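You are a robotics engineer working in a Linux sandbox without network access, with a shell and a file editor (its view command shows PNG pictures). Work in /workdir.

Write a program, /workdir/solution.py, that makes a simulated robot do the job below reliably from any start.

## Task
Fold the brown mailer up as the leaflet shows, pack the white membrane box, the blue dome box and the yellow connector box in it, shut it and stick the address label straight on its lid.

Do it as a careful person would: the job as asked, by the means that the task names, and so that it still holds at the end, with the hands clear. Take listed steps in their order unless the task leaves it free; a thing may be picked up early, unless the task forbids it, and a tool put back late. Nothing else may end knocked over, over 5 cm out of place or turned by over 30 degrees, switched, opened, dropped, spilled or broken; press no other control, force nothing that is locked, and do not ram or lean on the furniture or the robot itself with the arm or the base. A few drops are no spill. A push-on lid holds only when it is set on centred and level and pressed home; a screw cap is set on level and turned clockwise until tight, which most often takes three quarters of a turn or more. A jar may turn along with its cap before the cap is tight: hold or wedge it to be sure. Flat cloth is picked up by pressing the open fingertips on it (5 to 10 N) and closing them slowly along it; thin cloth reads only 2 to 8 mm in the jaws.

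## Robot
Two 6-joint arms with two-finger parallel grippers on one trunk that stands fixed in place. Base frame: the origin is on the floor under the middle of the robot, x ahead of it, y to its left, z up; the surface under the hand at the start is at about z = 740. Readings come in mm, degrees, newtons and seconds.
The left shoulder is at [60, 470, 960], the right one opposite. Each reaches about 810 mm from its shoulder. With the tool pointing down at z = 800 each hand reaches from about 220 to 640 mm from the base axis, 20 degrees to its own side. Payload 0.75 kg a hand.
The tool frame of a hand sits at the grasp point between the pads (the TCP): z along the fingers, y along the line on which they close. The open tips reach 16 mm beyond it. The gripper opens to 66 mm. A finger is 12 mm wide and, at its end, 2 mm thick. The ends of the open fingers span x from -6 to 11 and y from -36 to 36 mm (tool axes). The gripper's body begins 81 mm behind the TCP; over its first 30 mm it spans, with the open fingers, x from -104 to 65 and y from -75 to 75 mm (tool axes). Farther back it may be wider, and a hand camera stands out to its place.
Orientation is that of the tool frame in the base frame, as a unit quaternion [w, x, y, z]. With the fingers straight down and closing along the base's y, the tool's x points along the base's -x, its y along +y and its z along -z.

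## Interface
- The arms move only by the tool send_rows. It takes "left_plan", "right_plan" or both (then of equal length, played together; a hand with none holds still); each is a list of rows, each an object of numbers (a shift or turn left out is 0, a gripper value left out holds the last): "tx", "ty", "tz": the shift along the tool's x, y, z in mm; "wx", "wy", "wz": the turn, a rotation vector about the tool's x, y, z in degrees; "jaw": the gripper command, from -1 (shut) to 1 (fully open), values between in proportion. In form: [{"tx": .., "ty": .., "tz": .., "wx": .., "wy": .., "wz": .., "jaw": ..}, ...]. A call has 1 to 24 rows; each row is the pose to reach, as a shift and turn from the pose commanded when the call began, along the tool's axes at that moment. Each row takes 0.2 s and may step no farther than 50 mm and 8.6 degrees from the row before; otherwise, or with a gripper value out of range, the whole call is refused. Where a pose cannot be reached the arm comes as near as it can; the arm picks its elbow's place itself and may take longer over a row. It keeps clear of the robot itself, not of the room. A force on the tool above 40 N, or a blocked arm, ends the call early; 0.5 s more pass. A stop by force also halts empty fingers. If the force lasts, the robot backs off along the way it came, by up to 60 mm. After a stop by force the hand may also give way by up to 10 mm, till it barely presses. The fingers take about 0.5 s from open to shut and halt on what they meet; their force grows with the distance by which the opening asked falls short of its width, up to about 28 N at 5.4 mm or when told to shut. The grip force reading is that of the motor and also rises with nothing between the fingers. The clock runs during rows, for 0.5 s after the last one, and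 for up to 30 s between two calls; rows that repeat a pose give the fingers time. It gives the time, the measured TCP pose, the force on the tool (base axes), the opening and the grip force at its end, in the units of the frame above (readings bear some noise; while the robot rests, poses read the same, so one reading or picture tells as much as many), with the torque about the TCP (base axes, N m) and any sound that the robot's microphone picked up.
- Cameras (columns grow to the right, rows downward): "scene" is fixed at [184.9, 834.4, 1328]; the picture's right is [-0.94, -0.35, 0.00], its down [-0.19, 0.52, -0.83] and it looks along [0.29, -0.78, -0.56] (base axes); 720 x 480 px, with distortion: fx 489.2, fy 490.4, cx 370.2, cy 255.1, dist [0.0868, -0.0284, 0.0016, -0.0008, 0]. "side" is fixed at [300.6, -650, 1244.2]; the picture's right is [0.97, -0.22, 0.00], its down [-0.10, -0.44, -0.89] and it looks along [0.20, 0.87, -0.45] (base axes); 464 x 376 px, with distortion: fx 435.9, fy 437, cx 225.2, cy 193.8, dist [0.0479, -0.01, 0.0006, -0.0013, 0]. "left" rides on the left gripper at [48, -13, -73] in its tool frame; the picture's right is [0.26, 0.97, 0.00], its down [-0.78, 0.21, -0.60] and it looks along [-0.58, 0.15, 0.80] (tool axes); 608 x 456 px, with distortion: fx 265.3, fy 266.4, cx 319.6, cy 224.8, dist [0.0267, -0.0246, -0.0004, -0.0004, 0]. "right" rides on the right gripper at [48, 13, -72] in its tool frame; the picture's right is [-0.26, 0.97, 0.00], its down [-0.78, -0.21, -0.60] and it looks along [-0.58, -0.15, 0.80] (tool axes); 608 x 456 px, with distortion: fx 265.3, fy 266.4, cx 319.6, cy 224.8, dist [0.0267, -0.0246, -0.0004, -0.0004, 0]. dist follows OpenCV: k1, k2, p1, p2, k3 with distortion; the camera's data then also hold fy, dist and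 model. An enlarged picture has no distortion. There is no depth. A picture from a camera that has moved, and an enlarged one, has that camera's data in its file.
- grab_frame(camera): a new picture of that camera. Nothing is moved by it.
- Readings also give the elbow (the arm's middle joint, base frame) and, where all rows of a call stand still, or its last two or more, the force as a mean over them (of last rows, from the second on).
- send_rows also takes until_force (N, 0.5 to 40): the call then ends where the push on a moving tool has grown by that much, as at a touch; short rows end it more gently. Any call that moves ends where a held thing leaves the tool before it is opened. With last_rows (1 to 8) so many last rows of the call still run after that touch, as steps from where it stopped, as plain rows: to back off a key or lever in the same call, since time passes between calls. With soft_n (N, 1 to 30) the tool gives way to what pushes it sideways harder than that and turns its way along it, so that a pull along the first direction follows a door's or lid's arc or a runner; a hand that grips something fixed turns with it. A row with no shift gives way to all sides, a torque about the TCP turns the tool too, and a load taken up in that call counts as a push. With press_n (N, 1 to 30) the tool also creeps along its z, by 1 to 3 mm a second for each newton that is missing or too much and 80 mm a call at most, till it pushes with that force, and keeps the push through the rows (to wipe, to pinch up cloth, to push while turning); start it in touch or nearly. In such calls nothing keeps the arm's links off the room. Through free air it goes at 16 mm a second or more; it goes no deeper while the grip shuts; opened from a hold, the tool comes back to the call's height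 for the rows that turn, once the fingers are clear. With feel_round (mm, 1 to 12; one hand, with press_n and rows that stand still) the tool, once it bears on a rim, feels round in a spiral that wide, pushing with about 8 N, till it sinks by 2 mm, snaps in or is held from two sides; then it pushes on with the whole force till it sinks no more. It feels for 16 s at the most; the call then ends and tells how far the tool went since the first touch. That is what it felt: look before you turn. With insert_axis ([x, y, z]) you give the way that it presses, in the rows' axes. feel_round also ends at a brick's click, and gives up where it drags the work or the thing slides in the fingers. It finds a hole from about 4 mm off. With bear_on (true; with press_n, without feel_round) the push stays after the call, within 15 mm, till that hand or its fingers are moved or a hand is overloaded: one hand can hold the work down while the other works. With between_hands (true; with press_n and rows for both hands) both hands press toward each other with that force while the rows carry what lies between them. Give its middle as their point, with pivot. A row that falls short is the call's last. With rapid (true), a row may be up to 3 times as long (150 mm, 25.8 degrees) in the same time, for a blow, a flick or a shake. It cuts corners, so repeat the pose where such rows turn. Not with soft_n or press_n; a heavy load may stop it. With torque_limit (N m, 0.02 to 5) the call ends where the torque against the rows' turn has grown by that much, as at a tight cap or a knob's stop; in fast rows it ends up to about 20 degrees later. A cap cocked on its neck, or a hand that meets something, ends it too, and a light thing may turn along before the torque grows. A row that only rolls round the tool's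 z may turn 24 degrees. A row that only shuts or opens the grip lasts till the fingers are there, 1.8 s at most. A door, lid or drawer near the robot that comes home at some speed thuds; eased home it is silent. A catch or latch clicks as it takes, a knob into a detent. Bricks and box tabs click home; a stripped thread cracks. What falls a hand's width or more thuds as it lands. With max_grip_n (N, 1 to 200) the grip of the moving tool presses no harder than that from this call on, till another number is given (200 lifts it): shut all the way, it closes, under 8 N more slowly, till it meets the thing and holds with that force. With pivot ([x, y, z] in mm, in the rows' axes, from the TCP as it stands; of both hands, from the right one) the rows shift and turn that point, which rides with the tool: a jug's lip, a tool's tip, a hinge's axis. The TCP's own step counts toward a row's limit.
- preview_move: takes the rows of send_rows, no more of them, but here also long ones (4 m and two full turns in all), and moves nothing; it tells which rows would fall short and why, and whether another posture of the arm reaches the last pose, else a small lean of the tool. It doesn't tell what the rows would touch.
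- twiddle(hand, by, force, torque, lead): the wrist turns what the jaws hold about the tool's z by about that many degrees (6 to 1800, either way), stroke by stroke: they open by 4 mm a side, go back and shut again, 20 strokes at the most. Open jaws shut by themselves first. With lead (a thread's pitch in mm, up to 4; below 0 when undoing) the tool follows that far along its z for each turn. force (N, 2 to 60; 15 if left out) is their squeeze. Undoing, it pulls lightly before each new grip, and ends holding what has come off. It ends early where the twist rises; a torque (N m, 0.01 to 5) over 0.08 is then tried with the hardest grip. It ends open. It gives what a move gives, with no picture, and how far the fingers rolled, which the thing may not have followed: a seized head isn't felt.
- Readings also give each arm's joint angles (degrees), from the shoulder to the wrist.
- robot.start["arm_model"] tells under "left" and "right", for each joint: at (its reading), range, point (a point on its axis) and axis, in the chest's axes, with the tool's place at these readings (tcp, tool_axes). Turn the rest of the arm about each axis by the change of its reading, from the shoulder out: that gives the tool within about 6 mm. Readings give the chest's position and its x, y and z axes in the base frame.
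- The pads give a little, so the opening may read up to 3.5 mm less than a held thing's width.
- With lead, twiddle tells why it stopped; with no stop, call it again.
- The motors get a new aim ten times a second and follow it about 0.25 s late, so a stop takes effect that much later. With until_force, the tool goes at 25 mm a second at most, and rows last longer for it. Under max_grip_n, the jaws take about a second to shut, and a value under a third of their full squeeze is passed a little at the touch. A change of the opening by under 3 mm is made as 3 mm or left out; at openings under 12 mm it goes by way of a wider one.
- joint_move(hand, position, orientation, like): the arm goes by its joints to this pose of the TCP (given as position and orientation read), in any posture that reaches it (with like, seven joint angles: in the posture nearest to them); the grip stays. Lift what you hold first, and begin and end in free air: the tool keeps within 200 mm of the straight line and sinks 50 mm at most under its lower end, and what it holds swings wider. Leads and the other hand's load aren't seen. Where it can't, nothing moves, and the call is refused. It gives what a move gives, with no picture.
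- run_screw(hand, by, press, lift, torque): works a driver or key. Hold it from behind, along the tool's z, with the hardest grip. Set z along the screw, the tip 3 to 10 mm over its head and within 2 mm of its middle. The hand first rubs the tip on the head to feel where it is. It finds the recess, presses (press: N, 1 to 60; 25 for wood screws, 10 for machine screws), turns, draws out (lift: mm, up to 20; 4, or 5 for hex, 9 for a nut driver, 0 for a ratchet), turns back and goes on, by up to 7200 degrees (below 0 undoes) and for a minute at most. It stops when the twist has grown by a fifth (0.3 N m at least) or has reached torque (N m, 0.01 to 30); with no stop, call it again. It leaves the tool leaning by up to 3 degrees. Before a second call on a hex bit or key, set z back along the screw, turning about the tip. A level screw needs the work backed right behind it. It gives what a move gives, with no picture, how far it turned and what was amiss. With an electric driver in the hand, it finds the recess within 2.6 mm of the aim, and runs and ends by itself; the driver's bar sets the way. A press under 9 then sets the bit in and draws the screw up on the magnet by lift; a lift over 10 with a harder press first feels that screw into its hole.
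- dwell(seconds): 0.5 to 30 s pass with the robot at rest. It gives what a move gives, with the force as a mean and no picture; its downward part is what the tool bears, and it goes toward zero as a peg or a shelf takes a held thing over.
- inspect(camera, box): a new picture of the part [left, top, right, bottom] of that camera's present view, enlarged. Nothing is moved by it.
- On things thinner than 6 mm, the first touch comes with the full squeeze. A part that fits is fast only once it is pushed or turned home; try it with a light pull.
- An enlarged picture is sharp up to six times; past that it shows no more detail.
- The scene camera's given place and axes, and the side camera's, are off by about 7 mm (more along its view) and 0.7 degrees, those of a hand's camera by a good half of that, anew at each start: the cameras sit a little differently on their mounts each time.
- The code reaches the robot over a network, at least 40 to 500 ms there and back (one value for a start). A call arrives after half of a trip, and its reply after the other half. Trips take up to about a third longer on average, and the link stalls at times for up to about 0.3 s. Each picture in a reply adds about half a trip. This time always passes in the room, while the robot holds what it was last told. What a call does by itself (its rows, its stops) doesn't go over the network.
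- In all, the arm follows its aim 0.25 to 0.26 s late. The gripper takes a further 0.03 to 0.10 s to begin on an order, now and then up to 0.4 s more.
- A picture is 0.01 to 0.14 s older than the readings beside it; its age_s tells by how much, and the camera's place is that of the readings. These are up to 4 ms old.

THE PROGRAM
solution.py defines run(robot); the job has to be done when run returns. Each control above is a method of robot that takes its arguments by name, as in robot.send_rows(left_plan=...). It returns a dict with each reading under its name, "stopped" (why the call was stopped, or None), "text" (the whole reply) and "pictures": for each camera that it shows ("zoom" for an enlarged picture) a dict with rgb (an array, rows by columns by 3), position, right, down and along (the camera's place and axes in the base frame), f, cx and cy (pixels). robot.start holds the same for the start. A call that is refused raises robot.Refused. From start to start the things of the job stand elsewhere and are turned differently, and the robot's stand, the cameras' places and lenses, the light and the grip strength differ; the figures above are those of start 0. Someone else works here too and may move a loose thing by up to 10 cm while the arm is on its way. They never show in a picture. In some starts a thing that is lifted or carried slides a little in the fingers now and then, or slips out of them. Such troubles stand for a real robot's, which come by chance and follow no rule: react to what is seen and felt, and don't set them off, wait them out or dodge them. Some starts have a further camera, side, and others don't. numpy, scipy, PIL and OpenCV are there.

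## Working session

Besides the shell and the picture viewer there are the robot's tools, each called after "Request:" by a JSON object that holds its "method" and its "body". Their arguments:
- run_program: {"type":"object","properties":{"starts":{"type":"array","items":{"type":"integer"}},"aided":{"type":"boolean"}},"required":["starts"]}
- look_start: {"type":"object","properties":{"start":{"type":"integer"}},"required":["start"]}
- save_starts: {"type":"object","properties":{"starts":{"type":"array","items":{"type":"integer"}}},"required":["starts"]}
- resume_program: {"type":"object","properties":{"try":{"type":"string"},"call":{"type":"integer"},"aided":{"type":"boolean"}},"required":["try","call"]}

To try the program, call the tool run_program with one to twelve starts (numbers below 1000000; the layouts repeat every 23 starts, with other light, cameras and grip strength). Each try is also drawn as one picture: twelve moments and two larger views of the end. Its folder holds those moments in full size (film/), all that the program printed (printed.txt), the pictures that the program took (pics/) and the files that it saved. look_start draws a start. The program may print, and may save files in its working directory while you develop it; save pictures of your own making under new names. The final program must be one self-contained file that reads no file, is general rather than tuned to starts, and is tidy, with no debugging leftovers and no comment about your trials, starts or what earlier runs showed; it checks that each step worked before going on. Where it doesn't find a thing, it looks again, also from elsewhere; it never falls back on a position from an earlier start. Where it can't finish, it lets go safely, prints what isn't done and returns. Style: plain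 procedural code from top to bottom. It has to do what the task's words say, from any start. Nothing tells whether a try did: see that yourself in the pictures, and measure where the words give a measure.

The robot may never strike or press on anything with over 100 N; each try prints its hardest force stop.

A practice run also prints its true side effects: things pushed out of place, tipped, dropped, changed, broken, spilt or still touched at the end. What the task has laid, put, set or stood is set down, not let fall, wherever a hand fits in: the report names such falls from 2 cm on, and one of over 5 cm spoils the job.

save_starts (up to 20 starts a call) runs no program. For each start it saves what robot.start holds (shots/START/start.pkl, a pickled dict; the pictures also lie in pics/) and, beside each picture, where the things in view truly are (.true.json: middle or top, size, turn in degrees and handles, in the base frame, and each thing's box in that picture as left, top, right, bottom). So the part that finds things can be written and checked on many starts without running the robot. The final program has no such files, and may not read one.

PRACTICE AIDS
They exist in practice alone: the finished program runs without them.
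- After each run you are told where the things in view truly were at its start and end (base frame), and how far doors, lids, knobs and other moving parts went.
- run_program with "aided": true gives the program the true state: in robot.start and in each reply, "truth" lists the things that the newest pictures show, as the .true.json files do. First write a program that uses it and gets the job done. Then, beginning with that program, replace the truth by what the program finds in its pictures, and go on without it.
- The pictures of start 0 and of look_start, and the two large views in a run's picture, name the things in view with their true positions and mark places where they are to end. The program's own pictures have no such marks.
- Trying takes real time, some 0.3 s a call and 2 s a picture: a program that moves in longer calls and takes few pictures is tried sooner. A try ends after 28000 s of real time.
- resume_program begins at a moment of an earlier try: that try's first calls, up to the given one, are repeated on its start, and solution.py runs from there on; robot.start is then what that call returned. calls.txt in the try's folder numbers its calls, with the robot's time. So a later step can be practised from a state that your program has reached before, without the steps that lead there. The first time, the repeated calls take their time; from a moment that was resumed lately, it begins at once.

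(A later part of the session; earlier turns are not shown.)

Request:
{"method": "run_program", "body": {"starts": [81,82,83,84,85,86,87,88,89,90,91,92]}}

```text
start 81: the program ran to its end; ended at 902 s after 690 calls; force stops 2, the hardest at 41 N; side effects: none; picture: runs/121_start81/film.png
truly, at the start (base frame, mm): brown mailer middle [395.0, 18.0, 741.0], turned -88.0 degrees; white membrane box middle [310.0, 208.0, 748.0], turned -102.0 degrees; brown mailer inside top [399.0, 18.0, 743.0], turned -88.0 degrees; blue dome box middle [494.0, 276.0, 748.0], turned -14.0 degrees; yellow connector box middle [623.0, 177.0, 748.0], turned -95.0 degrees; address label middle [299.0, -358.0, 815.0], turned -80.0 degrees; brown mailer right front ear middle [328.0, -95.0, 741.0], turned to -0.0 degrees (shut 90.0, open 0.0); brown mailer left inner wall middle [388.0, 191.0, 741.0], turned to 0.0 degrees (shut 90.0, open 0.0); brown mailer left wall top middle [389.0, 164.0, 741.0], turned to 0.0 degrees (shut 90.0, open 0.0); brown mailer right outer wall middle [400.0, -100.0, 741.0], turned to -0.0 degrees (shut 90.0, open 0.0); brown mailer right wall top middle [401.0, -128.0, 741.0], turned to 0.0 degrees (shut 90.0, open 0.0); brown mailer left outer wall middle [390.0, 136.0, 741.0], turned to -0.0 degrees (shut 90.0, open 0.0); brown mailer front wall middle [322.0, 15.0, 741.0], turned to 0.0 degrees (shut 90.0, open 0.0); brown mailer right inner wall middle [402.0, -155.0, 741.0], turned to 0.0 degrees (shut 90.0, open 0.0); brown mailer left front ear middle [319.0, 126.0, 741.0], turned to -0.0 degrees (shut 90.0, open 0.0); brown mailer right back ear middle [471.0, -90.0, 741.0], turned to 0.0 degrees (shut 90.0, open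 0.0)
truly, at the end (base frame, mm): brown mailer middle [367.0, 105.0, 741.0], turned -79.0 degrees; white membrane box middle [365.0, 125.0, 751.0], turned -80.0 degrees; brown mailer inside top [371.0, 106.0, 743.0], turned -79.0 degrees; blue dome box middle [377.0, 97.0, 767.0], turned -171.0 degrees; yellow connector box middle [366.0, 147.0, 767.0], turned -170.0 degrees; address label middle [370.0, 84.0, 790.0], turned -79.0 degrees; label feeder middle [359.0, -348.0, 777.0], turned -80.0 degrees; brown mailer left wall top middle [350.0, 194.0, 791.0], turned to 82.2 degrees (shut 90.0, open 0.0); brown mailer left outer wall middle [350.0, 197.0, 766.0], turned to 89.5 degrees (shut 90.0, open 0.0); brown mailer left lid wing middle [352.0, 186.0, 771.0], turned to 89.6 degrees (shut 90.0, open 0.0); brown mailer left inner wall middle [351.0, 190.0, 768.0], turned to 96.9 degrees (shut 90.0, open 0.0); brown mailer left back ear middle [377.0, 199.0, 764.0], turned to 89.4 degrees (shut 90.0, open 0.0); brown mailer left front ear middle [323.0, 188.0, 765.0], turned to 89.4 degrees (shut 90.0, open 0.0); brown mailer lid middle [368.0, 105.0, 788.0], turned to 91.5 degrees (shut 90.0, open 0.0); brown mailer back wall middle [414.0, 114.0, 766.0], turned to 91.3 degrees (shut 90.0, open 0.0); brown mailer front wall middle [319.0, 96.0, 766.0], turned to 89.2 degrees (shut 90.0, open 0.0)
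truly, parts that move: brown mailer right front ear turns from 90 (shut) to 0 (open) degrees: -0 at the start, -0 to 153.8 on the way, 89.4 at the end; brown mailer left inner wall turns from 90 (shut) to 0 (open) degrees: 0 at the start, -0.1 to 109.9 on the way, 96.9 at the end; brown mailer left wall top turns from 90 (shut) to 0 (open) degrees: 0 at the start, -2.9 to 97.7 on the way, 82.2 at the end; brown mailer right outer wall turns from 90 (shut) to 0 (open) degrees: -0 at the start, -0.2 to 90.5 on the way, 89.4 at the end; brown mailer right wall top turns from 90 (shut) to 0 (open) degrees: 0 at the start, -5 to 97.9 on the way, 84.6 at the end; brown mailer left outer wall turns from 90 (shut) to 0 (open) degrees: -0 at the start, -0.2 to 90.5 on the way, 89.5 at the end; brown mailer front wall turns from 90 (shut) to 0 (open) degrees: 0 at the start, 0 to 89.8 on the way, 89.2 at the end; brown mailer right inner wall turns from 90 (shut) to 0 (open) degrees: 0 at the start, 0 to 108.8 on the way, 94.6 at the end

start 82: the program ran to its end; ended at 1081 s after 645 calls; force stops 0; side effects: none; picture: runs/121_start82/film.png
truly, at the start (base frame, mm): brown mailer middle [330.0, 114.0, 741.0], turned -83.0 degrees; white membrane box middle [567.0, 364.0, 748.0], turned -159.0 degrees; brown mailer inside top [334.0, 114.0, 743.0], turned -83.0 degrees; blue dome box middle [367.0, 352.0, 748.0], turned 9.0 degrees; yellow connector box middle [479.0, 491.0, 748.0], turned 135.0 degrees; address label middle [389.0, -201.0, 815.0], turned -102.0 degrees; brown mailer right outer wall middle [344.0, -3.0, 741.0], turned to -0.0 degrees (shut 90.0, open 0.0); brown mailer right wall top middle [348.0, -31.0, 741.0], turned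 to 0.0 degrees (shut 90.0, open 0.0); brown mailer right back ear middle [415.0, 13.0, 741.0], turned to 0.0 degrees (shut 90.0, open 0.0); brown mailer right inner wall middle [351.0, -58.0, 741.0], turned to 0.0 degrees (shut 90.0, open 0.0); brown mailer right front ear middle [272.0, -5.0, 741.0], turned to -0.0 degrees (shut 90.0, open 0.0); brown mailer back wall middle [403.0, 123.0, 741.0], turned to -0.0 degrees (shut 90.0, open 0.0); brown mailer right lid wing middle [486.0, 32.0, 741.0], turned to 0.0 degrees (shut 90.0, open 0.0); brown mailer front wall middle [258.0, 105.0, 741.0], turned to 0.0 degrees (shut 90.0, open 0.0); brown mailer lid middle [474.0, 131.0, 741.0], turned to -0.0 degrees (shut 90.0, open 0.0); brown mailer left inner wall middle [310.0, 286.0, 741.0], turned to 0.0 degrees (shut 90.0, open 0.0)
truly, at the end (base frame, mm): brown mailer middle [374.0, 103.0, 741.0], turned -80.0 degrees; white membrane box middle [372.0, 122.0, 751.0], turned 100.0 degrees; brown mailer inside top [378.0, 104.0, 743.0], turned -80.0 degrees; blue dome box middle [384.0, 95.0, 767.0], turned -171.0 degrees; yellow connector box middle [375.0, 147.0, 767.0], turned 10.0 degrees; address label middle [389.0, -201.0, 815.0], turned -102.0 degrees; brown mailer left lid wing middle [359.0, 183.0, 805.0], turned to 92.4 degrees (shut 90.0, open 0.0); brown mailer left wall top middle [358.0, 192.0, 791.0], turned to 90.1 degrees (shut 90.0, open 0.0); label feeder middle [449.0, -214.0, 777.0], turned -102.0 degrees; brown mailer tuck flap middle [327.0, 95.0, 840.0], turned to 54.7 degrees (shut 90.0, open 0.0); brown mailer left outer wall middle [358.0, 195.0, 766.0], turned to 89.4 degrees (shut 90.0, open 0.0); brown mailer left inner wall middle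 [359.0, 188.0, 767.0], turned to 89.1 degrees (shut 90.0, open 0.0); brown mailer left front ear middle [331.0, 187.0, 764.0], turned to 89.4 degrees (shut 90.0, open 0.0); brown mailer left back ear middle [385.0, 196.0, 764.0], turned to 89.4 degrees (shut 90.0, open 0.0); brown mailer lid middle [384.0, 105.0, 819.0], turned to 51.9 degrees (shut 90.0, open 0.0); brown mailer front wall middle [326.0, 95.0, 766.0], turned to 90.8 degrees (shut 90.0, open 0.0)
truly, parts that move: brown mailer right outer wall turns from 90 (shut) to 0 (open) degrees: -0 at the start, -0.3 to 90.5 on the way, 89.5 at the end; brown mailer right wall top turns from 90 (shut) to 0 (open) degrees: 0 at the start, -2.3 to 92.1 on the way, 81.2 at the end; brown mailer right back ear turns from 90 (shut) to 0 (open) degrees: 0 at the start, -69.9 to 165.1 on the way, 89.4 at the end; brown mailer right inner wall turns from 90 (shut) to 0 (open) degrees: 0 at the start, 0 to 110.5 on the way, 97.8 at the end; brown mailer right front ear turns from 90 (shut) to 0 (open) degrees: -0 at the start, -0 to 161.9 on the way, 89.4 at the end; brown mailer back wall turns from 90 (shut) to 0 (open) degrees: -0 at the start, -0.2 to 159.9 on the way, 91.6 at the end; brown mailer right lid wing turns from 90 (shut) to 0 (open) degrees: 0 at the start, 0 to 172 on the way, 89.3 at the end; brown mailer front wall turns from 90 (shut) to 0 (open) degrees: 0 at the start, 0 to 91.6 on the way, 90.8 at the end
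Gave up: the tuck flap has missed the front wall. Not done: shut the lid, lay the label on the lid, press it on

start 83: the program ran to its end; ended at 930 s after 656 calls; force stops 2, the hardest at 40 N; side effects: none; picture: runs/121_start83/film.png
truly, at the start (base frame, mm): brown mailer middle [382.0, 21.0, 741.0], turned -98.0 degrees; white membrane box middle [571.0, 288.0, 748.0], turned 22.0 degrees; brown mailer inside top [386.0, 20.0, 743.0], turned -98.0 degrees; blue dome box middle [337.0, 240.0, 748.0], turned 162.0 degrees; yellow connector box middle [430.0, 267.0, 748.0], turned 77.0 degrees; address label middle [390.0, -335.0, 815.0], turned -106.0 degrees; brown mailer right outer wall middle [367.0, -96.0, 741.0], turned to -0.0 degrees (shut 90.0, open 0.0); brown mailer right front ear middle [297.0, -79.0, 741.0], turned to -0.0 degrees (shut 90.0, open 0.0); brown mailer right wall top middle [363.0, -124.0, 741.0], turned to 0.0 degrees (shut 90.0, open 0.0); brown mailer right inner wall middle [359.0, -151.0, 741.0], turned to 0.0 degrees (shut 90.0, open 0.0); brown mailer right back ear middle [438.0, -98.0, 741.0], turned to 0.0 degrees (shut 90.0, open 0.0); brown mailer front wall middle [310.0, 31.0, 741.0], turned to 0.0 degrees (shut 90.0, open 0.0); brown mailer back wall middle [455.0, 11.0, 741.0], turned to -0.0 degrees (shut 90.0, open 0.0); brown mailer right lid wing middle [513.0, -97.0, 741.0], turned to 0.0 degrees (shut 90.0, open 0.0); brown mailer lid middle [526.0, 1.0, 741.0], turned to -0.0 degrees (shut 90.0, open 0.0); brown mailer left front ear middle [326.0, 140.0, 741.0], turned to -0.0 degrees (shut 90.0, open 0.0)
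truly, at the end (base frame, mm): brown mailer middle [371.0, 109.0, 741.0], turned -78.0 degrees; white membrane box middle [369.0, 127.0, 751.0], turned -79.0 degrees; brown mailer inside top [375.0, 110.0, 743.0], turned -78.0 degrees; blue dome box middle [380.0, 99.0, 767.0], turned 11.0 degrees; yellow connector box middle [370.0, 149.0, 767.0], turned 12.0 degrees; address label middle [375.0, 87.0, 790.0], turned -77.0 degrees; brown mailer left wall top middle [353.0, 198.0, 791.0], turned to 84.2 degrees (shut 90.0, open 0.0); label feeder middle [449.0, -352.0, 777.0], turned -106.0 degrees; brown mailer left outer wall middle [353.0, 201.0, 766.0], turned to 89.4 degrees (shut 90.0, open 0.0); brown mailer left lid wing middle [356.0, 189.0, 771.0], turned to 91.7 degrees (shut 90.0, open 0.0); brown mailer left inner wall middle [354.0, 194.0, 767.0], turned to 94.9 degrees (shut 90.0, open 0.0); brown mailer left back ear middle [380.0, 203.0, 764.0], turned to 89.4 degrees (shut 90.0, open 0.0); brown mailer left front ear middle [326.0, 192.0, 765.0], turned to 89.4 degrees (shut 90.0, open 0.0); brown mailer lid middle [372.0, 109.0, 788.0], turned to 91.5 degrees (shut 90.0, open 0.0); brown mailer back wall middle [418.0, 119.0, 766.0], turned to 91.3 degrees (shut 90.0, open 0.0); brown mailer front wall middle [324.0, 99.0, 766.0], turned to 89.2 degrees (shut 90.0, open 0.0)
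truly, parts that move: brown mailer right outer wall turns from 90 (shut) to 0 (open) degrees: -0 at the start, -0.2 to 90.5 on the way, 89.5 at the end; brown mailer right front ear turns from 90 (shut) to 0 (open) degrees: -0 at the start, -0 to 160.3 on the way, 89.4 at the end; brown mailer right wall top turns from 90 (shut) to 0 (open) degrees: 0 at the start, -3.1 to 96.5 on the way, 81.6 at the end; brown mailer right inner wall turns from 90 (shut) to 0 (open) degrees: 0 at the start, -0.1 to 109.9 on the way, 97.4 at the end; brown mailer right back ear turns from 90 (shut) to 0 (open) degrees: 0 at the start, -71.5 to 163 on the way, 89.4 at the end; brown mailer front wall turns from 90 (shut) to 0 (open) degrees: 0 at the start, 0 to 90.2 on the way, 89.2 at the end; brown mailer back wall turns from 90 (shut) to 0 (open) degrees: -0 at the start, -0.3 to 160.4 on the way, 91.3 at the end; brown mailer right lid wing turns from 90 (shut) to 0 (open) degrees: 0 at the start, 0 to 172 on the way, 91.9 at the end

start 84: the program ran to its end; ended at 970 s after 700 calls; force stops 0; side effects: none; picture: runs/121_start84/film.png
truly, at the start (base frame, mm): brown mailer middle [420.0, 46.0, 741.0], turned -19.0 degrees; white membrane box middle [610.0, 255.0, 748.0], turned -54.0 degrees; brown mailer inside top [421.0, 50.0, 743.0], turned -19.0 degrees; blue dome box middle [304.0, 238.0, 748.0], turned -105.0 degrees; yellow connector box middle [470.0, 370.0, 748.0], turned 154.0 degrees; address label middle [297.0, -246.0, 815.0], turned -121.0 degrees; brown mailer tuck flap middle [488.0, 247.0, 741.0], turned to -0.0 degrees (shut 90.0, open 0.0); brown mailer left lid wing middle [372.0, 215.0, 741.0], turned to 0.0 degrees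 (shut 90.0, open 0.0); brown mailer lid middle [466.0, 183.0, 741.0], turned to -0.0 degrees (shut 90.0, open 0.0); brown mailer left front ear middle [292.0, 13.0, 741.0], turned to -0.0 degrees (shut 90.0, open 0.0); brown mailer left outer wall middle [308.0, 84.0, 741.0], turned to -0.0 degrees (shut 90.0, open 0.0); brown mailer left back ear middle [338.0, 149.0, 741.0], turned to 0.0 degrees (shut 90.0, open 0.0); brown mailer left wall top middle [282.0, 93.0, 741.0], turned to -0.0 degrees (shut 90.0, open 0.0); brown mailer front wall middle [397.0, -23.0, 741.0], turned to 0.0 degrees (shut 90.0, open 0.0); brown mailer back wall middle [443.0, 115.0, 741.0], turned to -0.0 degrees (shut 90.0, open 0.0); brown mailer left inner wall middle [256.0, 101.0, 741.0], turned to -0.0 degrees (shut 90.0, open 0.0)
truly, at the end (base frame, mm): brown mailer middle [369.0, 103.0, 741.0], turned -79.0 degrees; white membrane box middle [364.0, 122.0, 751.0], turned -79.0 degrees; brown mailer inside top [373.0, 104.0, 743.0], turned -79.0 degrees; blue dome box middle [374.0, 95.0, 767.0], turned -176.0 degrees; yellow connector box middle [364.0, 146.0, 767.0], turned 11.0 degrees; address label middle [371.0, 78.0, 790.0], turned -81.0 degrees; label feeder middle [349.0, -278.0, 777.0], turned -121.0 degrees; brown mailer left wall top middle [352.0, 192.0, 791.0], turned to 81.1 degrees (shut 90.0, open 0.0); brown mailer left outer wall middle [351.0, 195.0, 766.0], turned to 89.5 degrees (shut 90.0, open 0.0); brown mailer left lid wing middle [354.0, 184.0, 771.0], turned to 89.4 degrees (shut 90.0, open 0.0); brown mailer left inner wall middle [353.0, 188.0, 768.0], turned to 98.0 degrees (shut 90.0, open 0.0); brown mailer left back ear middle [379.0, 197.0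, 764.0], turned to 89.4 degrees (shut 90.0, open 0.0); brown mailer left front ear middle [324.0, 186.0, 765.0], turned to 89.4 degrees (shut 90.0, open 0.0); brown mailer lid middle [369.0, 103.0, 788.0], turned to 91.5 degrees (shut 90.0, open 0.0); brown mailer back wall middle [416.0, 112.0, 766.0], turned to 91.3 degrees (shut 90.0, open 0.0); brown mailer front wall middle [321.0, 94.0, 766.0], turned to 89.2 degrees (shut 90.0, open 0.0)
truly, parts that move: brown mailer tuck flap turns from 90 (shut) to 0 (open) degrees: -0 at the start, -19.5 to 116.1 on the way, 88 at the end; brown mailer left lid wing turns from 90 (shut) to 0 (open) degrees: 0 at the start, 0 to 172 on the way, 89.4 at the end; brown mailer lid turns from 90 (shut) to 0 (open) degrees: -0 at the start, -61.5 to 91.5 on the way, 91.5 at the end; brown mailer left front ear turns from 90 (shut) to 0 (open) degrees: -0 at the start, -0 to 149.8 on the way, 89.4 at the end; brown mailer left outer wall turns from 90 (shut) to 0 (open) degrees: -0 at the start, -0.2 to 90.5 on the way, 89.5 at the end; brown mailer left back ear turns from 90 (shut) to 0 (open) degrees: 0 at the start, -35.7 to 161 on the way, 89.4 at the end; brown mailer left wall top turns from 90 (shut) to 0 (open) degrees: -0 at the start, -2.2 to 92.5 on the way, 81.1 at the end; brown mailer front wall turns from 90 (shut) to 0 (open) degrees: 0 at the start, 0 to 89.8 on the way, 89.2 at the end

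start 85: the program ran to its end; ended at 952 s after 719 calls; force stops 2, the hardest at 40 N; side effects: none; picture: runs/121_start85/film.png
truly, at the start (base frame, mm): brown mailer middle [459.0, 50.0, 741.0], turned 101.0 degrees; white membrane box middle [535.0, 269.0, 748.0], turned 148.0 degrees; brown mailer inside top [455.0, 49.0, 743.0], turned 101.0 degrees; blue dome box middle [443.0, 331.0, 748.0], turned 90.0 degrees; yellow connector box middle [342.0, 227.0, 748.0], turned -81.0 degrees; address label middle [404.0, -292.0, 815.0], turned -110.0 degrees; brown mailer left lid wing middle [335.0, -76.0, 741.0], turned to 0.0 degrees (shut 90.0, open 0.0); brown mailer tuck flap middle [250.0, 9.0, 741.0], turned to -0.0 degrees (shut 90.0, open 0.0); brown mailer lid middle [317.0, 22.0, 741.0], turned to -0.0 degrees (shut 90.0, open 0.0); brown mailer left back ear middle [410.0, -73.0, 741.0], turned to 0.0 degrees (shut 90.0, open 0.0); brown mailer back wall middle [387.0, 36.0, 741.0], turned to -0.0 degrees (shut 90.0, open 0.0); brown mailer right inner wall middle [425.0, 219.0, 741.0], turned to 0.0 degrees (shut 90.0, open 0.0); brown mailer right wall top middle [431.0, 193.0, 741.0], turned to 0.0 degrees (shut 90.0, open 0.0); brown mailer left outer wall middle [481.0, -66.0, 741.0], turned to -0.0 degrees (shut 90.0, open 0.0); brown mailer right lid wing middle [297.0, 119.0, 741.0], turned to 0.0 degrees (shut 90.0, open 0.0); brown mailer left wall top middle [487.0, -93.0, 741.0], turned to -0.0 degrees (shut 90.0, open 0.0)
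truly, at the end (base frame, mm): brown mailer middle [370.0, 104.0, 741.0], turned -79.0 degrees; white membrane box middle [365.0, 121.0, 751.0], turned 101.0 degrees; brown mailer inside top [373.0, 105.0, 743.0], turned -79.0 degrees; blue dome box middle [378.0, 96.0, 767.0], turned 12.0 degrees; yellow connector box middle [365.0, 146.0, 767.0], turned -168.0 degrees; address label middle [375.0, 82.0, 790.0], turned -80.0 degrees; brown mailer left wall top middle [352.0, 192.0, 791.0], turned to 84.1 degrees (shut 90.0, open 0.0); label feeder middle [461.0, -313.0, 777.0], turned -110.0 degrees; brown mailer left outer wall middle [351.0, 196.0, 766.0], turned to 89.4 degrees (shut 90.0, open 0.0); brown mailer left lid wing middle [354.0, 184.0, 771.0], turned to 91.8 degrees (shut 90.0, open 0.0); brown mailer left inner wall middle [353.0, 189.0, 767.0], turned to 95.0 degrees (shut 90.0, open 0.0); brown mailer left back ear middle [378.0, 198.0, 764.0], turned to 89.4 degrees (shut 90.0, open 0.0); brown mailer left front ear middle [324.0, 187.0, 765.0], turned to 89.4 degrees (shut 90.0, open 0.0); brown mailer lid middle [370.0, 104.0, 788.0], turned to 91.5 degrees (shut 90.0, open 0.0); brown mailer back wall middle [417.0, 113.0, 766.0], turned to 91.3 degrees (shut 90.0, open 0.0); brown mailer front wall middle [322.0, 94.0, 766.0], turned to 89.2 degrees (shut 90.0, open 0.0)
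truly, parts that move: brown mailer left lid wing turns from 90 (shut) to 0 (open) degrees: 0 at the start, 0 to 172 on the way, 91.8 at the end; brown mailer tuck flap turns from 90 (shut) to 0 (open) degrees: -0 at the start, -19.9 to 115.3 on the way, 88 at the end; brown mailer lid turns from 90 (shut) to 0 (open) degrees: -0 at the start, -61.5 to 91.5 on the way, 91.5 at the end; brown mailer left back ear turns from 90 (shut) to 0 (open) degrees: 0 at the start, -35.6 to 165.2 on the way, 89.4 at the end; brown mailer back wall turns from 90 (shut) to 0 (open) degrees: -0 at the start, -0.1 to 159.7 on the way, 91.3 at the end; brown mailer right inner wall turns from 90 (shut) to 0 (open) degrees: 0 at the start, -0.1 to 107 on the way, 94.8 at the end; brown mailer right wall top turns from 90 (shut) to 0 (open) degrees: 0 at the start, -2.7 to 92.6 on the way, 84.3 at the end; brown mailer left outer wall turns from 90 (shut) to 0 (open) degrees: -0 at the start, -0.2 to 90.6 on the way, 89.4 at the end

start 86: the program ran to its end; ended at 1090 s after 701 calls; force stops 0; side effects: none; picture: runs/121_start86/film.png
truly, at the start (base frame, mm): brown mailer middle [436.0, 117.0, 741.0], turned 69.0 degrees; white membrane box middle [462.0, 342.0, 748.0], turned -164.0 degrees; brown mailer inside top [433.0, 118.0, 743.0], turned 69.0 degrees; blue dome box middle [291.0, 375.0, 748.0], turned -80.0 degrees; yellow connector box middle [291.0, -107.0, 748.0], turned -51.0 degrees; address label middle [431.0, -264.0, 815.0], turned -127.0 degrees; brown mailer left inner wall middle [373.0, -44.0, 741.0], turned to 0.0 degrees (shut 90.0, open 0.0); brown mailer left wall top middle [383.0, -19.0, 741.0], turned to 0.0 degrees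 (shut 90.0, open 0.0); brown mailer left outer wall middle [393.0, 7.0, 741.0], turned to -0.0 degrees (shut 90.0, open 0.0); brown mailer left back ear middle [329.0, 40.0, 741.0], turned to 0.0 degrees (shut 90.0, open 0.0); brown mailer left front ear middle [463.0, -12.0, 741.0], turned to -0.0 degrees (shut 90.0, open 0.0); brown mailer right back ear middle [410.0, 246.0, 741.0], turned to 0.0 degrees (shut 90.0, open 0.0); brown mailer right lid wing middle [337.0, 262.0, 741.0], turned to 0.0 degrees (shut 90.0, open 0.0); brown mailer right inner wall middle [499.0, 278.0, 741.0], turned to 0.0 degrees (shut 90.0, open 0.0); brown mailer right wall top middle [489.0, 253.0, 741.0], turned to 0.0 degrees (shut 90.0, open 0.0); brown mailer left lid wing middle [265.0, 77.0, 741.0], turned to 0.0 degrees (shut 90.0, open 0.0)
truly, at the end (base frame, mm): brown mailer middle [373.0, 105.0, 741.0], turned -80.0 degrees; white membrane box middle [369.0, 122.0, 751.0], turned 100.0 degrees; brown mailer inside top [377.0, 106.0, 743.0], turned -80.0 degrees; blue dome box middle [380.0, 95.0, 767.0], turned -170.0 degrees; yellow connector box middle [371.0, 145.0, 767.0], turned -169.0 degrees; address label middle [377.0, 81.0, 790.0], turned -80.0 degrees; brown mailer left wall top middle [356.0, 194.0, 790.0], turned to 91.7 degrees (shut 90.0, open 0.0); brown mailer left outer wall middle [356.0, 197.0, 766.0], turned to 89.4 degrees (shut 90.0, open 0.0); label feeder middle [480.0, -300.0, 777.0], turned -127.0 degrees; brown mailer left lid wing middle [359.0, 185.0, 771.0], turned to 92.8 degrees (shut 90.0, open 0.0); brown mailer left inner wall middle [357.0, 190.0, 767.0], turned to 87.4 degrees (shut 90.0, open 0.0); brown mailer left front ear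 middle [329.0, 188.0, 765.0], turned to 89.4 degrees (shut 90.0, open 0.0); brown mailer left back ear middle [383.0, 198.0, 764.0], turned to 89.4 degrees (shut 90.0, open 0.0); brown mailer lid middle [373.0, 105.0, 788.0], turned to 91.5 degrees (shut 90.0, open 0.0); brown mailer back wall middle [420.0, 114.0, 766.0], turned to 91.3 degrees (shut 90.0, open 0.0); brown mailer front wall middle [325.0, 96.0, 766.0], turned to 89.2 degrees (shut 90.0, open 0.0)
truly, parts that move: brown mailer left inner wall turns from 90 (shut) to 0 (open) degrees: 0 at the start, -0.7 to 108.5 on the way, 87.4 at the end; brown mailer left wall top turns from 90 (shut) to 0 (open) degrees: 0 at the start, -4.7 to 100.9 on the way, 91.7 at the end; brown mailer left outer wall turns from 90 (shut) to 0 (open) degrees: -0 at the start, -0.2 to 90.5 on the way, 89.4 at the end; brown mailer left back ear turns from 90 (shut) to 0 (open) degrees: 0 at the start, -35.6 to 167.2 on the way, 89.4 at the end; brown mailer left front ear turns from 90 (shut) to 0 (open) degrees: -0 at the start, -0 to 156.7 on the way, 89.4 at the end; brown mailer right back ear turns from 90 (shut) to 0 (open) degrees: 0 at the start, -68.5 to 160.6 on the way, 89.4 at the end; brown mailer right lid wing turns from 90 (shut) to 0 (open) degrees: 0 at the start, -0.4 to 172 on the way, 92.2 at the end; brown mailer right inner wall turns from 90 (shut) to 0 (open) degrees: 0 at the start, 0 to 112.1 on the way, 89 at the end

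start 87: the program ran to its end; ended at 1069 s after 780 calls; force stops 3, the hardest at 42 N; side effects: none; picture: runs/121_start87/film.png
truly, at the start (base frame, mm): brown mailer middle [399.0, -23.0, 741.0], turned -111.0 degrees; white membrane box middle [474.0, 304.0, 748.0], turned 34.0 degrees; brown mailer inside top [402.0, -24.0, 743.0], turned -111.0 degrees; blue dome box middle [606.0, 303.0, 748.0], turned -61.0 degrees; yellow connector box middle [591.0, 102.0, 748.0], turned -124.0 degrees; address label middle [392.0, -356.0, 815.0], turned -75.0 degrees; brown mailer left front ear middle [371.0, 106.0, 741.0], turned to -0.0 degrees (shut 90.0, open 0.0); brown mailer left outer wall middle [441.0, 87.0, 741.0], turned to -0.0 degrees (shut 90.0, open 0.0); brown mailer left wall top middle [451.0, 113.0, 741.0], turned to 0.0 degrees (shut 90.0, open 0.0); brown mailer front wall middle [331.0, 3.0, 741.0], turned to 0.0 degrees (shut 90.0, open 0.0); brown mailer left inner wall middle [460.0, 138.0, 741.0], turned to 0.0 degrees (shut 90.0, open 0.0); brown mailer right front ear middle [292.0, -101.0, 741.0], turned to -0.0 degrees (shut 90.0, open 0.0); brown mailer right outer wall middle [356.0, -133.0, 741.0], turned to -0.0 degrees (shut 90.0, open 0.0); brown mailer right wall top middle [347.0, -159.0, 741.0], turned to 0.0 degrees (shut 90.0, open 0.0); brown mailer right inner wall middle [337.0, -185.0, 741.0], turned to 0.0 degrees (shut 90.0, open 0.0); brown mailer left back ear middle [505.0, 55.0, 741.0], turned to 0.0 degrees (shut 90.0, open 0.0)
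truly, at the end (base frame, mm): brown mailer middle [365.0, 109.0, 741.0], turned -77.0 degrees; white membrane box middle [361.0, 128.0, 751.0], turned -77.0 degrees; brown mailer inside top [369.0, 110.0, 743.0], turned -77.0 degrees; blue dome box middle [377.0, 102.0, 767.0], turned -168.0 degrees; yellow connector box middle [365.0, 151.0, 767.0], turned -168.0 degrees; address label middle [370.0, 87.0, 790.0], turned -76.0 degrees; brown mailer left wall top middle [346.0, 197.0, 791.0], turned to 82.2 degrees (shut 90.0, open 0.0); label feeder middle [451.0, -341.0, 777.0], turned -76.0 degrees; brown mailer left outer wall middle [345.0, 200.0, 766.0], turned to 89.5 degrees (shut 90.0, open 0.0); brown mailer left lid wing middle [348.0, 189.0, 771.0], turned to 90.0 degrees (shut 90.0, open 0.0); brown mailer left inner wall middle [346.0, 193.0, 768.0], turned to 96.9 degrees (shut 90.0, open 0.0); brown mailer left back ear middle [372.0, 203.0, 764.0], turned to 89.4 degrees (shut 90.0, open 0.0); brown mailer left front ear middle [318.0, 191.0, 765.0], turned to 89.4 degrees (shut 90.0, open 0.0); brown mailer lid middle [366.0, 109.0, 788.0], turned to 91.5 degrees (shut 90.0, open 0.0); brown mailer back wall middle [412.0, 119.0, 766.0], turned to 91.3 degrees (shut 90.0, open 0.0); brown mailer front wall middle [318.0, 98.0, 766.0], turned to 89.2 degrees (shut 90.0, open 0.0)
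truly, parts that move: brown mailer left front ear turns from 90 (shut) to 0 (open) degrees: -0 at the start, -0 to 153.6 on the way, 89.4 at the end; brown mailer left outer wall turns from 90 (shut) to 0 (open) degrees: -0 at the start, -0.2 to 90.5 on the way, 89.5 at the end; brown mailer left wall top turns from 90 (shut) to 0 (open) degrees: 0 at the start, -2.5 to 95.5 on the way, 82.2 at the end; brown mailer front wall turns from 90 (shut) to 0 (open) degrees: 0 at the start, 0 to 92.3 on the way, 89.2 at the end; brown mailer left inner wall turns from 90 (shut) to 0 (open) degrees: 0 at the start, -0.2 to 110.1 on the way, 96.9 at the end; brown mailer right front ear turns from 90 (shut) to 0 (open) degrees: -0 at the start, -0 to 159 on the way, 89.4 at the end; brown mailer right outer wall turns from 90 (shut) to 0 (open) degrees: -0 at the start, -0.2 to 90.5 on the way, 89.5 at the end; brown mailer right wall top turns from 90 (shut) to 0 (open) degrees: 0 at the start, -2.5 to 93.8 on the way, 78.6 at the end

start 88: the program ran to its end; ended at 993 s after 675 calls; force stops 2, the hardest at 42 N; side effects: none; picture: runs/121_start88/film.png
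truly, at the start (base frame, mm): brown mailer middle [349.0, -29.0, 741.0], turned -79.0 degrees; white membrane box middle [643.0, 263.0, 748.0], turned -21.0 degrees; brown mailer inside top [353.0, -28.0, 743.0], turned -79.0 degrees; blue dome box middle [531.0, 245.0, 748.0], turned -61.0 degrees; yellow connector box middle [395.0, 218.0, 748.0], turned 145.0 degrees; address label middle [434.0, -215.0, 815.0], turned -87.0 degrees; brown mailer right outer wall middle [372.0, -145.0, 741.0], turned to -0.0 degrees (shut 90.0, open 0.0); brown mailer right front ear middle [300.0, -151.0, 741.0], turned to -0.0 degrees (shut 90.0, open 0.0); brown mailer front wall middle [278.0, -43.0, 741.0], turned to 0.0 degrees (shut 90.0, open 0.0); brown mailer right wall top middle [377.0, -172.0, 741.0], turned to 0.0 degrees (shut 90.0, open 0.0); brown mailer right back ear middle [441.0, -124.0, 741.0], turned to 0.0 degrees (shut 90.0, open 0.0); brown mailer right inner wall middle [383.0, -199.0, 741.0], turned to 0.0 degrees (shut 90.0, open 0.0); brown mailer back wall middle [421.0, -15.0, 741.0], turned to -0.0 degrees (shut 90.0, open 0.0); label feeder middle [495.0, -212.0, 777.0], turned -87.0 degrees; brown mailer left inner wall middle [316.0, 141.0, 741.0], turned to 0.0 degrees (shut 90.0, open 0.0); brown mailer right lid wing middle [511.0, -99.0, 741.0], turned to 0.0 degrees (shut 90.0, open 0.0)
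truly, at the end (base frame, mm): brown mailer middle [360.0, 100.0, 741.0], turned -79.0 degrees; white membrane box middle [356.0, 115.0, 751.0], turned -80.0 degrees; brown mailer inside top [364.0, 101.0, 743.0], turned -79.0 degrees; blue dome box middle [364.0, 91.0, 767.0], turned -170.0 degrees; yellow connector box middle [358.0, 141.0, 767.0], turned 10.0 degrees; address label middle [363.0, 76.0, 790.0], turned -79.0 degrees; brown mailer left wall top middle [344.0, 189.0, 791.0], turned to 84.1 degrees (shut 90.0, open 0.0); brown mailer left outer wall middle [343.0, 192.0, 766.0], turned to 89.4 degrees (shut 90.0, open 0.0); brown mailer left lid wing middle [346.0, 181.0, 771.0], turned to 89.5 degrees (shut 90.0, open 0.0); brown mailer left inner wall middle [344.0, 185.0, 767.0], turned to 95.0 degrees (shut 90.0, open 0.0); brown mailer left back ear middle [370.0, 194.0, 764.0], turned to 89.4 degrees (shut 90.0, open 0.0); brown mailer left front ear middle [316.0, 184.0, 765.0], turned to 89.4 degrees (shut 90.0, open 0.0); label feeder middle [495.0, -212.0, 777.0], turned -88.0 degrees; brown mailer lid middle [361.0, 100.0, 788.0], turned to 91.5 degrees (shut 90.0, open 0.0); brown mailer back wall middle [407.0, 109.0, 766.0], turned to 91.3 degrees (shut 90.0, open 0.0); brown mailer front wall middle [312.0, 91.0, 766.0], turned to 89.2 degrees (shut 90.0, open 0.0)
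truly, parts that move: brown mailer right outer wall turns from 90 (shut) to 0 (open) degrees: -0 at the start, -0.2 to 90.5 on the way, 89.4 at the end; brown mailer right front ear turns from 90 (shut) to 0 (open) degrees: -0 at the start, -0 to 156 on the way, 89.4 at the end; brown mailer front wall turns from 90 (shut) to 0 (open) degrees: 0 at the start, 0 to 90.2 on the way, 89.2 at the end; brown mailer right wall top turns from 90 (shut) to 0 (open) degrees: 0 at the start, -2.5 to 92.6 on the way, 83.4 at the end; brown mailer right back ear turns from 90 (shut) to 0 (open) degrees: 0 at the start, -70 to 163.9 on the way, 89.4 at the end; brown mailer right inner wall turns from 90 (shut) to 0 (open) degrees: 0 at the start, 0 to 108.7 on the way, 95.7 at the end; brown mailer back wall turns from 90 (shut) to 0 (open) degrees: -0 at the start, -0.1 to 159.9 on the way, 91.3 at the end; brown mailer left inner wall turns from 90 (shut) to 0 (open) degrees: 0 at the start, -0.3 to 110 on the way, 95 at the end

start 89: the program ran to its end; ended at 1053 s after 670 calls; force stops 3, the hardest at 40 N; side effects: none; picture: runs/121_start89/film.png
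truly, at the start (base frame, mm): brown mailer middle [457.0, 0.0, 741.0], turned 56.0 degrees; white membrane box middle [482.0, 308.0, 748.0], turned -120.0 degrees; brown mailer inside top [454.0, 2.0, 743.0], turned 56.0 degrees; blue dome box middle [343.0, 379.0, 748.0], turned -104.0 degrees; yellow connector box middle [640.0, 222.0, 748.0], turned -173.0 degrees; address label middle [359.0, -267.0, 815.0], turned -77.0 degrees; brown mailer left wall top middle [375.0, -120.0, 741.0], turned to 0.0 degrees (shut 90.0, open 0.0); brown mailer left inner wall middle [359.0, -143.0, 741.0], turned to 0.0 degrees (shut 90.0, open 0.0); brown mailer left back ear middle [335.0, -51.0, 741.0], turned to 0.0 degrees (shut 90.0, open 0.0); brown mailer left outer wall middle [390.0, -97.0, 741.0], turned to -0.0 degrees (shut 90.0, open 0.0); label feeder middle [419.0, -254.0, 777.0], turned -77.0 degrees; brown mailer left lid wing middle [281.0, 0.0, 741.0], turned to 0.0 degrees (shut 90.0, open 0.0); brown mailer left front ear middle [453.0, -132.0, 741.0], turned to -0.0 degrees (shut 90.0, open 0.0); brown mailer back wall middle [397.0, 41.0, 741.0], turned to -0.0 degrees (shut 90.0, open 0.0); brown mailer lid middle [338.0, 82.0, 741.0], turned to -0.0 degrees (shut 90.0, open 0.0); brown mailer front wall middle [517.0, -41.0, 741.0], turned to 0.0 degrees (shut 90.0, open 0.0)
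truly, at the end (base frame, mm): brown mailer middle [369.0, 102.0, 741.0], turned -80.0 degrees; white membrane box middle [364.0, 122.0, 751.0], turned -81.0 degrees; brown mailer inside top [373.0, 103.0, 743.0], turned -80.0 degrees; blue dome box middle [375.0, 94.0, 767.0], turned -170.0 degrees; yellow connector box middle [366.0, 145.0, 767.0], turned 10.0 degrees; address label middle [372.0, 82.0, 790.0], turned -78.0 degrees; brown mailer left wall top middle [352.0, 191.0, 791.0], turned to 81.6 degrees (shut 90.0, open 0.0); label feeder middle [419.0, -254.0, 777.0], turned -77.0 degrees; brown mailer left outer wall middle [352.0, 194.0, 766.0], turned to 89.5 degrees (shut 90.0, open 0.0); brown mailer left lid wing middle [355.0, 182.0, 771.0], turned to 92.2 degrees (shut 90.0, open 0.0); brown mailer left inner wall middle [353.0, 187.0, 768.0], turned to 97.5 degrees (shut 90.0, open 0.0); brown mailer left back ear middle [379.0, 196.0, 764.0], turned to 89.4 degrees (shut 90.0, open 0.0); brown mailer left front ear middle [325.0, 186.0, 765.0], turned to 89.4 degrees (shut 90.0, open 0.0); brown mailer lid middle [369.0, 102.0, 788.0], turned to 91.5 degrees (shut 90.0, open 0.0); brown mailer back wall middle [416.0, 111.0, 766.0], turned to 91.3 degrees (shut 90.0, open 0.0); brown mailer front wall middle [321.0, 93.0, 766.0], turned to 89.2 degrees (shut 90.0, open 0.0)
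truly, parts that move: brown mailer left wall top turns from 90 (shut) to 0 (open) degrees: 0 at the start, -3.5 to 96 on the way, 81.6 at the end; brown mailer left inner wall turns from 90 (shut) to 0 (open) degrees: 0 at the start, -0.1 to 110.4 on the way, 97.5 at the end; brown mailer left back ear turns from 90 (shut) to 0 (open) degrees: 0 at the start, -37.3 to 166.3 on the way, 89.4 at the end; brown mailer left outer wall turns from 90 (shut) to 0 (open) degrees: -0 at the start, -0.4 to 90.5 on the way, 89.5 at the end; brown mailer left lid wing turns from 90 (shut) to 0 (open) degrees: 0 at the start, 0 to 172 on the way, 92.2 at the end; brown mailer left front ear turns from 90 (shut) to 0 (open) degrees: -0 at the start, -0 to 156 on the way, 89.4 at the end; brown mailer back wall turns from 90 (shut) to 0 (open) degrees: -0 at the start, -0.1 to 160.2 on the way, 91.3 at the end; brown mailer lid turns from 90 (shut) to 0 (open) degrees: -0 at the start, -61 to 91.5 on the way, 91.5 at the end

start 90: the program ran to its end; ended at 848 s after 656 calls; force stops 1, the hardest at 40 N; side effects: none; picture: runs/121_start90/film.png
truly, at the start (base frame, mm): brown mailer middle [410.0, -32.0, 741.0], turned 33.0 degrees; white membrane box middle [438.0, 266.0, 748.0], turned 80.0 degrees; brown mailer inside top [408.0, -28.0, 743.0], turned 33.0 degrees; blue dome box middle [361.0, 385.0, 748.0], turned -18.0 degrees; yellow connector box middle [604.0, 255.0, 748.0], turned 142.0 degrees; address label middle [307.0, -271.0, 815.0], turned -107.0 degrees; brown mailer tuck flap middle [296.0, 147.0, 741.0], turned to -0.0 degrees (shut 90.0, open 0.0); brown mailer left outer wall middle [311.0, -95.0, 741.0], turned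 to -0.0 degrees (shut 90.0, open 0.0); brown mailer right lid wing middle [415.0, 144.0, 741.0], turned to 0.0 degrees (shut 90.0, open 0.0); brown mailer left wall top middle [288.0, -110.0, 741.0], turned to -0.0 degrees (shut 90.0, open 0.0); brown mailer left front ear middle [356.0, -152.0, 741.0], turned to -0.0 degrees (shut 90.0, open 0.0); brown mailer left back ear middle [279.0, -31.0, 741.0], turned to 0.0 degrees (shut 90.0, open 0.0); brown mailer left inner wall middle [265.0, -125.0, 741.0], turned to 0.0 degrees (shut 90.0, open 0.0); brown mailer lid middle [332.0, 90.0, 741.0], turned to -0.0 degrees (shut 90.0, open 0.0); brown mailer front wall middle [450.0, -93.0, 741.0], turned to 0.0 degrees (shut 90.0, open 0.0); brown mailer back wall middle [371.0, 30.0, 741.0], turned to -0.0 degrees (shut 90.0, open 0.0)
truly, at the end (base frame, mm): brown mailer middle [369.0, 101.0, 741.0], turned -80.0 degrees; white membrane box middle [365.0, 122.0, 751.0], turned 99.0 degrees; brown mailer inside top [373.0, 102.0, 743.0], turned -80.0 degrees; blue dome box middle [378.0, 93.0, 767.0], turned -170.0 degrees; yellow connector box middle [368.0, 144.0, 767.0], turned 10.0 degrees; address label middle [372.0, 81.0, 790.0], turned -79.0 degrees; label feeder middle [365.0, -288.0, 777.0], turned -107.0 degrees; brown mailer left wall top middle [353.0, 190.0, 791.0], turned to 84.4 degrees (shut 90.0, open 0.0); brown mailer left outer wall middle [352.0, 193.0, 766.0], turned to 89.4 degrees (shut 90.0, open 0.0); brown mailer left lid wing middle [355.0, 182.0, 771.0], turned to 91.8 degrees (shut 90.0, open 0.0); brown mailer left inner wall middle [353.0, 186.0, 767.0], turned to 94.7 degrees (shut 90.0, open 0.0); brown mailer left back ear middle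 [380.0, 195.0, 764.0], turned to 89.4 degrees (shut 90.0, open 0.0); brown mailer left front ear middle [325.0, 185.0, 765.0], turned to 89.4 degrees (shut 90.0, open 0.0); brown mailer lid middle [369.0, 101.0, 788.0], turned to 91.5 degrees (shut 90.0, open 0.0); brown mailer back wall middle [416.0, 110.0, 766.0], turned to 91.3 degrees (shut 90.0, open 0.0); brown mailer front wall middle [321.0, 93.0, 766.0], turned to 89.2 degrees (shut 90.0, open 0.0)
truly, parts that move: brown mailer tuck flap turns from 90 (shut) to 0 (open) degrees: -0 at the start, -20.2 to 125.1 on the way, 88 at the end; brown mailer left outer wall turns from 90 (shut) to 0 (open) degrees: -0 at the start, -0.2 to 90.5 on the way, 89.4 at the end; brown mailer right lid wing turns from 90 (shut) to 0 (open) degrees: 0 at the start, 0 to 172 on the way, 91.5 at the end; brown mailer left wall top turns from 90 (shut) to 0 (open) degrees: -0 at the start, -2.8 to 97.5 on the way, 84.4 at the end; brown mailer left front ear turns from 90 (shut) to 0 (open) degrees: -0 at the start, -0 to 150 on the way, 89.4 at the end; brown mailer left back ear turns from 90 (shut) to 0 (open) degrees: 0 at the start, -35.7 to 166.9 on the way, 89.4 at the end; brown mailer left inner wall turns from 90 (shut) to 0 (open) degrees: 0 at the start, -0.2 to 109.7 on the way, 94.7 at the end; brown mailer lid turns from 90 (shut) to 0 (open) degrees: -0 at the start, -61.1 to 91.5 on the way, 91.5 at the end

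start 91: the program ran to its end; ended at 848 s after 685 calls; force stops 0; side effects: none; picture: runs/121_start91/film.png
truly, at the start (base frame, mm): brown mailer middle [410.0, 43.0, 741.0], turned -104.0 degrees; white membrane box middle [599.0, 172.0, 748.0], turned -39.0 degrees; brown mailer inside top [413.0, 43.0, 743.0], turned -104.0 degrees; blue dome box middle [551.0, 281.0, 748.0], turned 0.0 degrees; yellow connector box middle [419.0, 321.0, 748.0], turned -159.0 degrees; address label middle [585.0, -258.0, 815.0], turned -83.0 degrees; brown mailer left front ear middle [366.0, 168.0, 741.0], turned to -0.0 degrees (shut 90.0, open 0.0); brown mailer left wall top middle [444.0, 185.0, 741.0], turned to 0.0 degrees (shut 90.0, open 0.0); brown mailer left inner wall middle [450.0, 212.0, 741.0], turned to 0.0 degrees (shut 90.0, open 0.0); brown mailer left outer wall middle [437.0, 158.0, 741.0], turned to -0.0 degrees (shut 90.0, open 0.0); brown mailer front wall middle [339.0, 60.0, 741.0], turned to 0.0 degrees (shut 90.0, open 0.0); brown mailer left back ear middle [505.0, 134.0, 741.0], turned to 0.0 degrees (shut 90.0, open 0.0); brown mailer right front ear middle [314.0, -47.0, 741.0], turned to -0.0 degrees (shut 90.0, open 0.0); brown mailer right outer wall middle [382.0, -71.0, 741.0], turned to -0.0 degrees (shut 90.0, open 0.0); brown mailer right wall top middle [375.0, -98.0, 741.0], turned to 0.0 degrees (shut 90.0, open 0.0); brown mailer right inner wall middle [369.0, -125.0, 741.0], turned to 0.0 degrees (shut 90.0, open 0.0)
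truly, at the end (base frame, mm): brown mailer middle [369.0, 104.0, 741.0], turned -79.0 degrees; white membrane box middle [366.0, 121.0, 751.0], turned -80.0 degrees; brown mailer inside top [373.0, 104.0, 743.0], turned -79.0 degrees; blue dome box middle [376.0, 95.0, 767.0], turned -169.0 degrees; yellow connector box middle [366.0, 147.0, 767.0], turned 11.0 degrees; address label middle [373.0, 81.0, 790.0], turned -79.0 degrees; brown mailer left wall top middle [351.0, 192.0, 791.0], turned to 81.9 degrees (shut 90.0, open 0.0); brown mailer left outer wall middle [350.0, 195.0, 766.0], turned to 89.5 degrees (shut 90.0, open 0.0); brown mailer left lid wing middle [353.0, 184.0, 771.0], turned to 89.7 degrees (shut 90.0, open 0.0); brown mailer left inner wall middle [352.0, 188.0, 768.0], turned to 97.1 degrees (shut 90.0, open 0.0); brown mailer left back ear middle [378.0, 197.0, 764.0], turned to 89.4 degrees (shut 90.0, open 0.0); brown mailer left front ear middle [323.0, 186.0, 765.0], turned to 89.4 degrees (shut 90.0, open 0.0); brown mailer lid middle [369.0, 104.0, 788.0], turned to 91.5 degrees (shut 90.0, open 0.0); brown mailer back wall middle [416.0, 113.0, 766.0], turned to 91.3 degrees (shut 90.0, open 0.0); brown mailer front wall middle [321.0, 94.0, 766.0], turned to 89.2 degrees (shut 90.0, open 0.0); brown mailer tuck flap middle [324.0, 94.0, 765.0], turned to 88.0 degrees (shut 90.0, open 0.0)
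truly, parts that move: brown mailer left front ear turns from 90 (shut) to 0 (open) degrees: -0 at the start, -0 to 154.8 on the way, 89.4 at the end; brown mailer left wall top turns from 90 (shut) to 0 (open) degrees: 0 at the start, -2.7 to 95 on the way, 81.9 at the end; brown mailer left inner wall turns from 90 (shut) to 0 (open) degrees: 0 at the start, 0 to 111.2 on the way, 97.1 at the end; brown mailer left outer wall turns from 90 (shut) to 0 (open) degrees: -0 at the start, -0.2 to 90.5 on the way, 89.5 at the end; brown mailer front wall turns from 90 (shut) to 0 (open) degrees: 0 at the start, 0 to 90.2 on the way, 89.2 at the end; brown mailer left back ear turns from 90 (shut) to 0 (open) degrees: 0 at the start, -34.4 to 161.4 on the way, 89.4 at the end; brown mailer right front ear turns from 90 (shut) to 0 (open) degrees: -0 at the start, -0 to 159.2 on the way, 89.4 at the end; brown mailer right outer wall turns from 90 (shut) to 0 (open) degrees: -0 at the start, -0.2 to 90.5 on the way, 89.5 at the end

start 92: the program ran to its end; ended at 868 s after 661 calls; force stops 0; side effects: none; picture: runs/121_start92/film.png
truly, at the start (base frame, mm): brown mailer middle [393.0, 148.0, 741.0], turned -76.0 degrees; white membrane box middle [457.0, 447.0, 748.0], turned -32.0 degrees; brown mailer inside top [397.0, 149.0, 743.0], turned -76.0 degrees; blue dome box middle [581.0, 359.0, 748.0], turned 99.0 degrees; yellow connector box middle [654.0, 327.0, 748.0], turned 177.0 degrees; address label middle [510.0, -199.0, 815.0], turned -97.0 degrees; brown mailer right front ear middle [350.0, 23.0, 741.0], turned to -0.0 degrees (shut 90.0, open 0.0); brown mailer left inner wall middle [352.0, 316.0, 741.0], turned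 to 0.0 degrees (shut 90.0, open 0.0); brown mailer left wall top middle [358.0, 289.0, 741.0], turned to 0.0 degrees (shut 90.0, open 0.0); brown mailer left outer wall middle [365.0, 262.0, 741.0], turned to -0.0 degrees (shut 90.0, open 0.0); brown mailer left back ear middle [436.0, 272.0, 741.0], turned to 0.0 degrees (shut 90.0, open 0.0); brown mailer right outer wall middle [421.0, 33.0, 741.0], turned to -0.0 degrees (shut 90.0, open 0.0); brown mailer front wall middle [323.0, 130.0, 741.0], turned to 0.0 degrees (shut 90.0, open 0.0); brown mailer right wall top middle [428.0, 6.0, 741.0], turned to 0.0 degrees (shut 90.0, open 0.0); brown mailer right inner wall middle [435.0, -20.0, 741.0], turned to 0.0 degrees (shut 90.0, open 0.0); brown mailer left front ear middle [297.0, 238.0, 741.0], turned to -0.0 degrees (shut 90.0, open 0.0)
truly, at the end (base frame, mm): brown mailer middle [355.0, 103.0, 741.0], turned -90.0 degrees; white membrane box middle [457.0, 447.0, 748.0], turned -32.0 degrees; brown mailer inside top [359.0, 103.0, 743.0], turned -90.0 degrees; blue dome box middle [579.0, 360.0, 748.0], turned 103.0 degrees; yellow connector box middle [578.0, 428.0, 748.0], turned -180.0 degrees; address label middle [510.0, -199.0, 815.0], turned -97.0 degrees; brown mailer left lid wing middle [403.0, 202.0, 838.0], turned to -0.0 degrees (shut 90.0, open 0.0); brown mailer tuck flap middle [400.0, 102.0, 905.0], turned to 4.7 degrees (shut 90.0, open 0.0); brown mailer left wall top middle [355.0, 193.0, 791.0], turned to 86.6 degrees (shut 90.0, open 0.0); brown mailer left outer wall middle [355.0, 196.0, 766.0], turned to 89.4 degrees (shut 90.0, open 0.0); brown mailer left front ear middle [327.0, 193.0, 765.0], turned to 89.4 degrees (shut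 90.0, open 0.0); brown mailer lid middle [403.0, 102.0, 837.0], turned to 0.7 degrees (shut 90.0, open 0.0); brown mailer left inner wall middle [355.0, 189.0, 767.0], turned to 92.5 degrees (shut 90.0, open 0.0); brown mailer left back ear middle [383.0, 193.0, 764.0], turned to 89.4 degrees (shut 90.0, open 0.0); brown mailer front wall middle [306.0, 103.0, 766.0], turned to 88.6 degrees (shut 90.0, open 0.0); brown mailer back wall middle [404.0, 102.0, 766.0], turned to 90.3 degrees (shut 90.0, open 0.0)
truly, parts that move: brown mailer right front ear turns from 90 (shut) to 0 (open) degrees: -0 at the start, -0 to 153.7 on the way, 89.2 at the end; brown mailer left inner wall turns from 90 (shut) to 0 (open) degrees: 0 at the start, -0.5 to 109.9 on the way, 92.5 at the end; brown mailer left wall top turns from 90 (shut) to 0 (open) degrees: 0 at the start, -3.8 to 96.3 on the way, 86.6 at the end; brown mailer left outer wall turns from 90 (shut) to 0 (open) degrees: -0 at the start, -0.2 to 90.5 on the way, 89.4 at the end; brown mailer left back ear turns from 90 (shut) to 0 (open) degrees: 0 at the start, -34.6 to 165.4 on the way, 89.4 at the end; brown mailer right outer wall turns from 90 (shut) to 0 (open) degrees: -0 at the start, -4.3 to 92.8 on the way, 87.7 at the end; brown mailer front wall turns from 90 (shut) to 0 (open) degrees: 0 at the start, 0 to 100.1 on the way, 88.6 at the end; brown mailer right wall top turns from 90 (shut) to 0 (open) degrees: 0 at the start, -3.6 to 61.9 on the way, 34.9 at the end
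Gave up: the right side wall does not lock. Not done: lock the right side, fold the right wing, fold the left wing, fold the tuck flap, pack the white box, pack the blue box, pack the yellow box, shut the lid, lay the label on the lid, press it on
```

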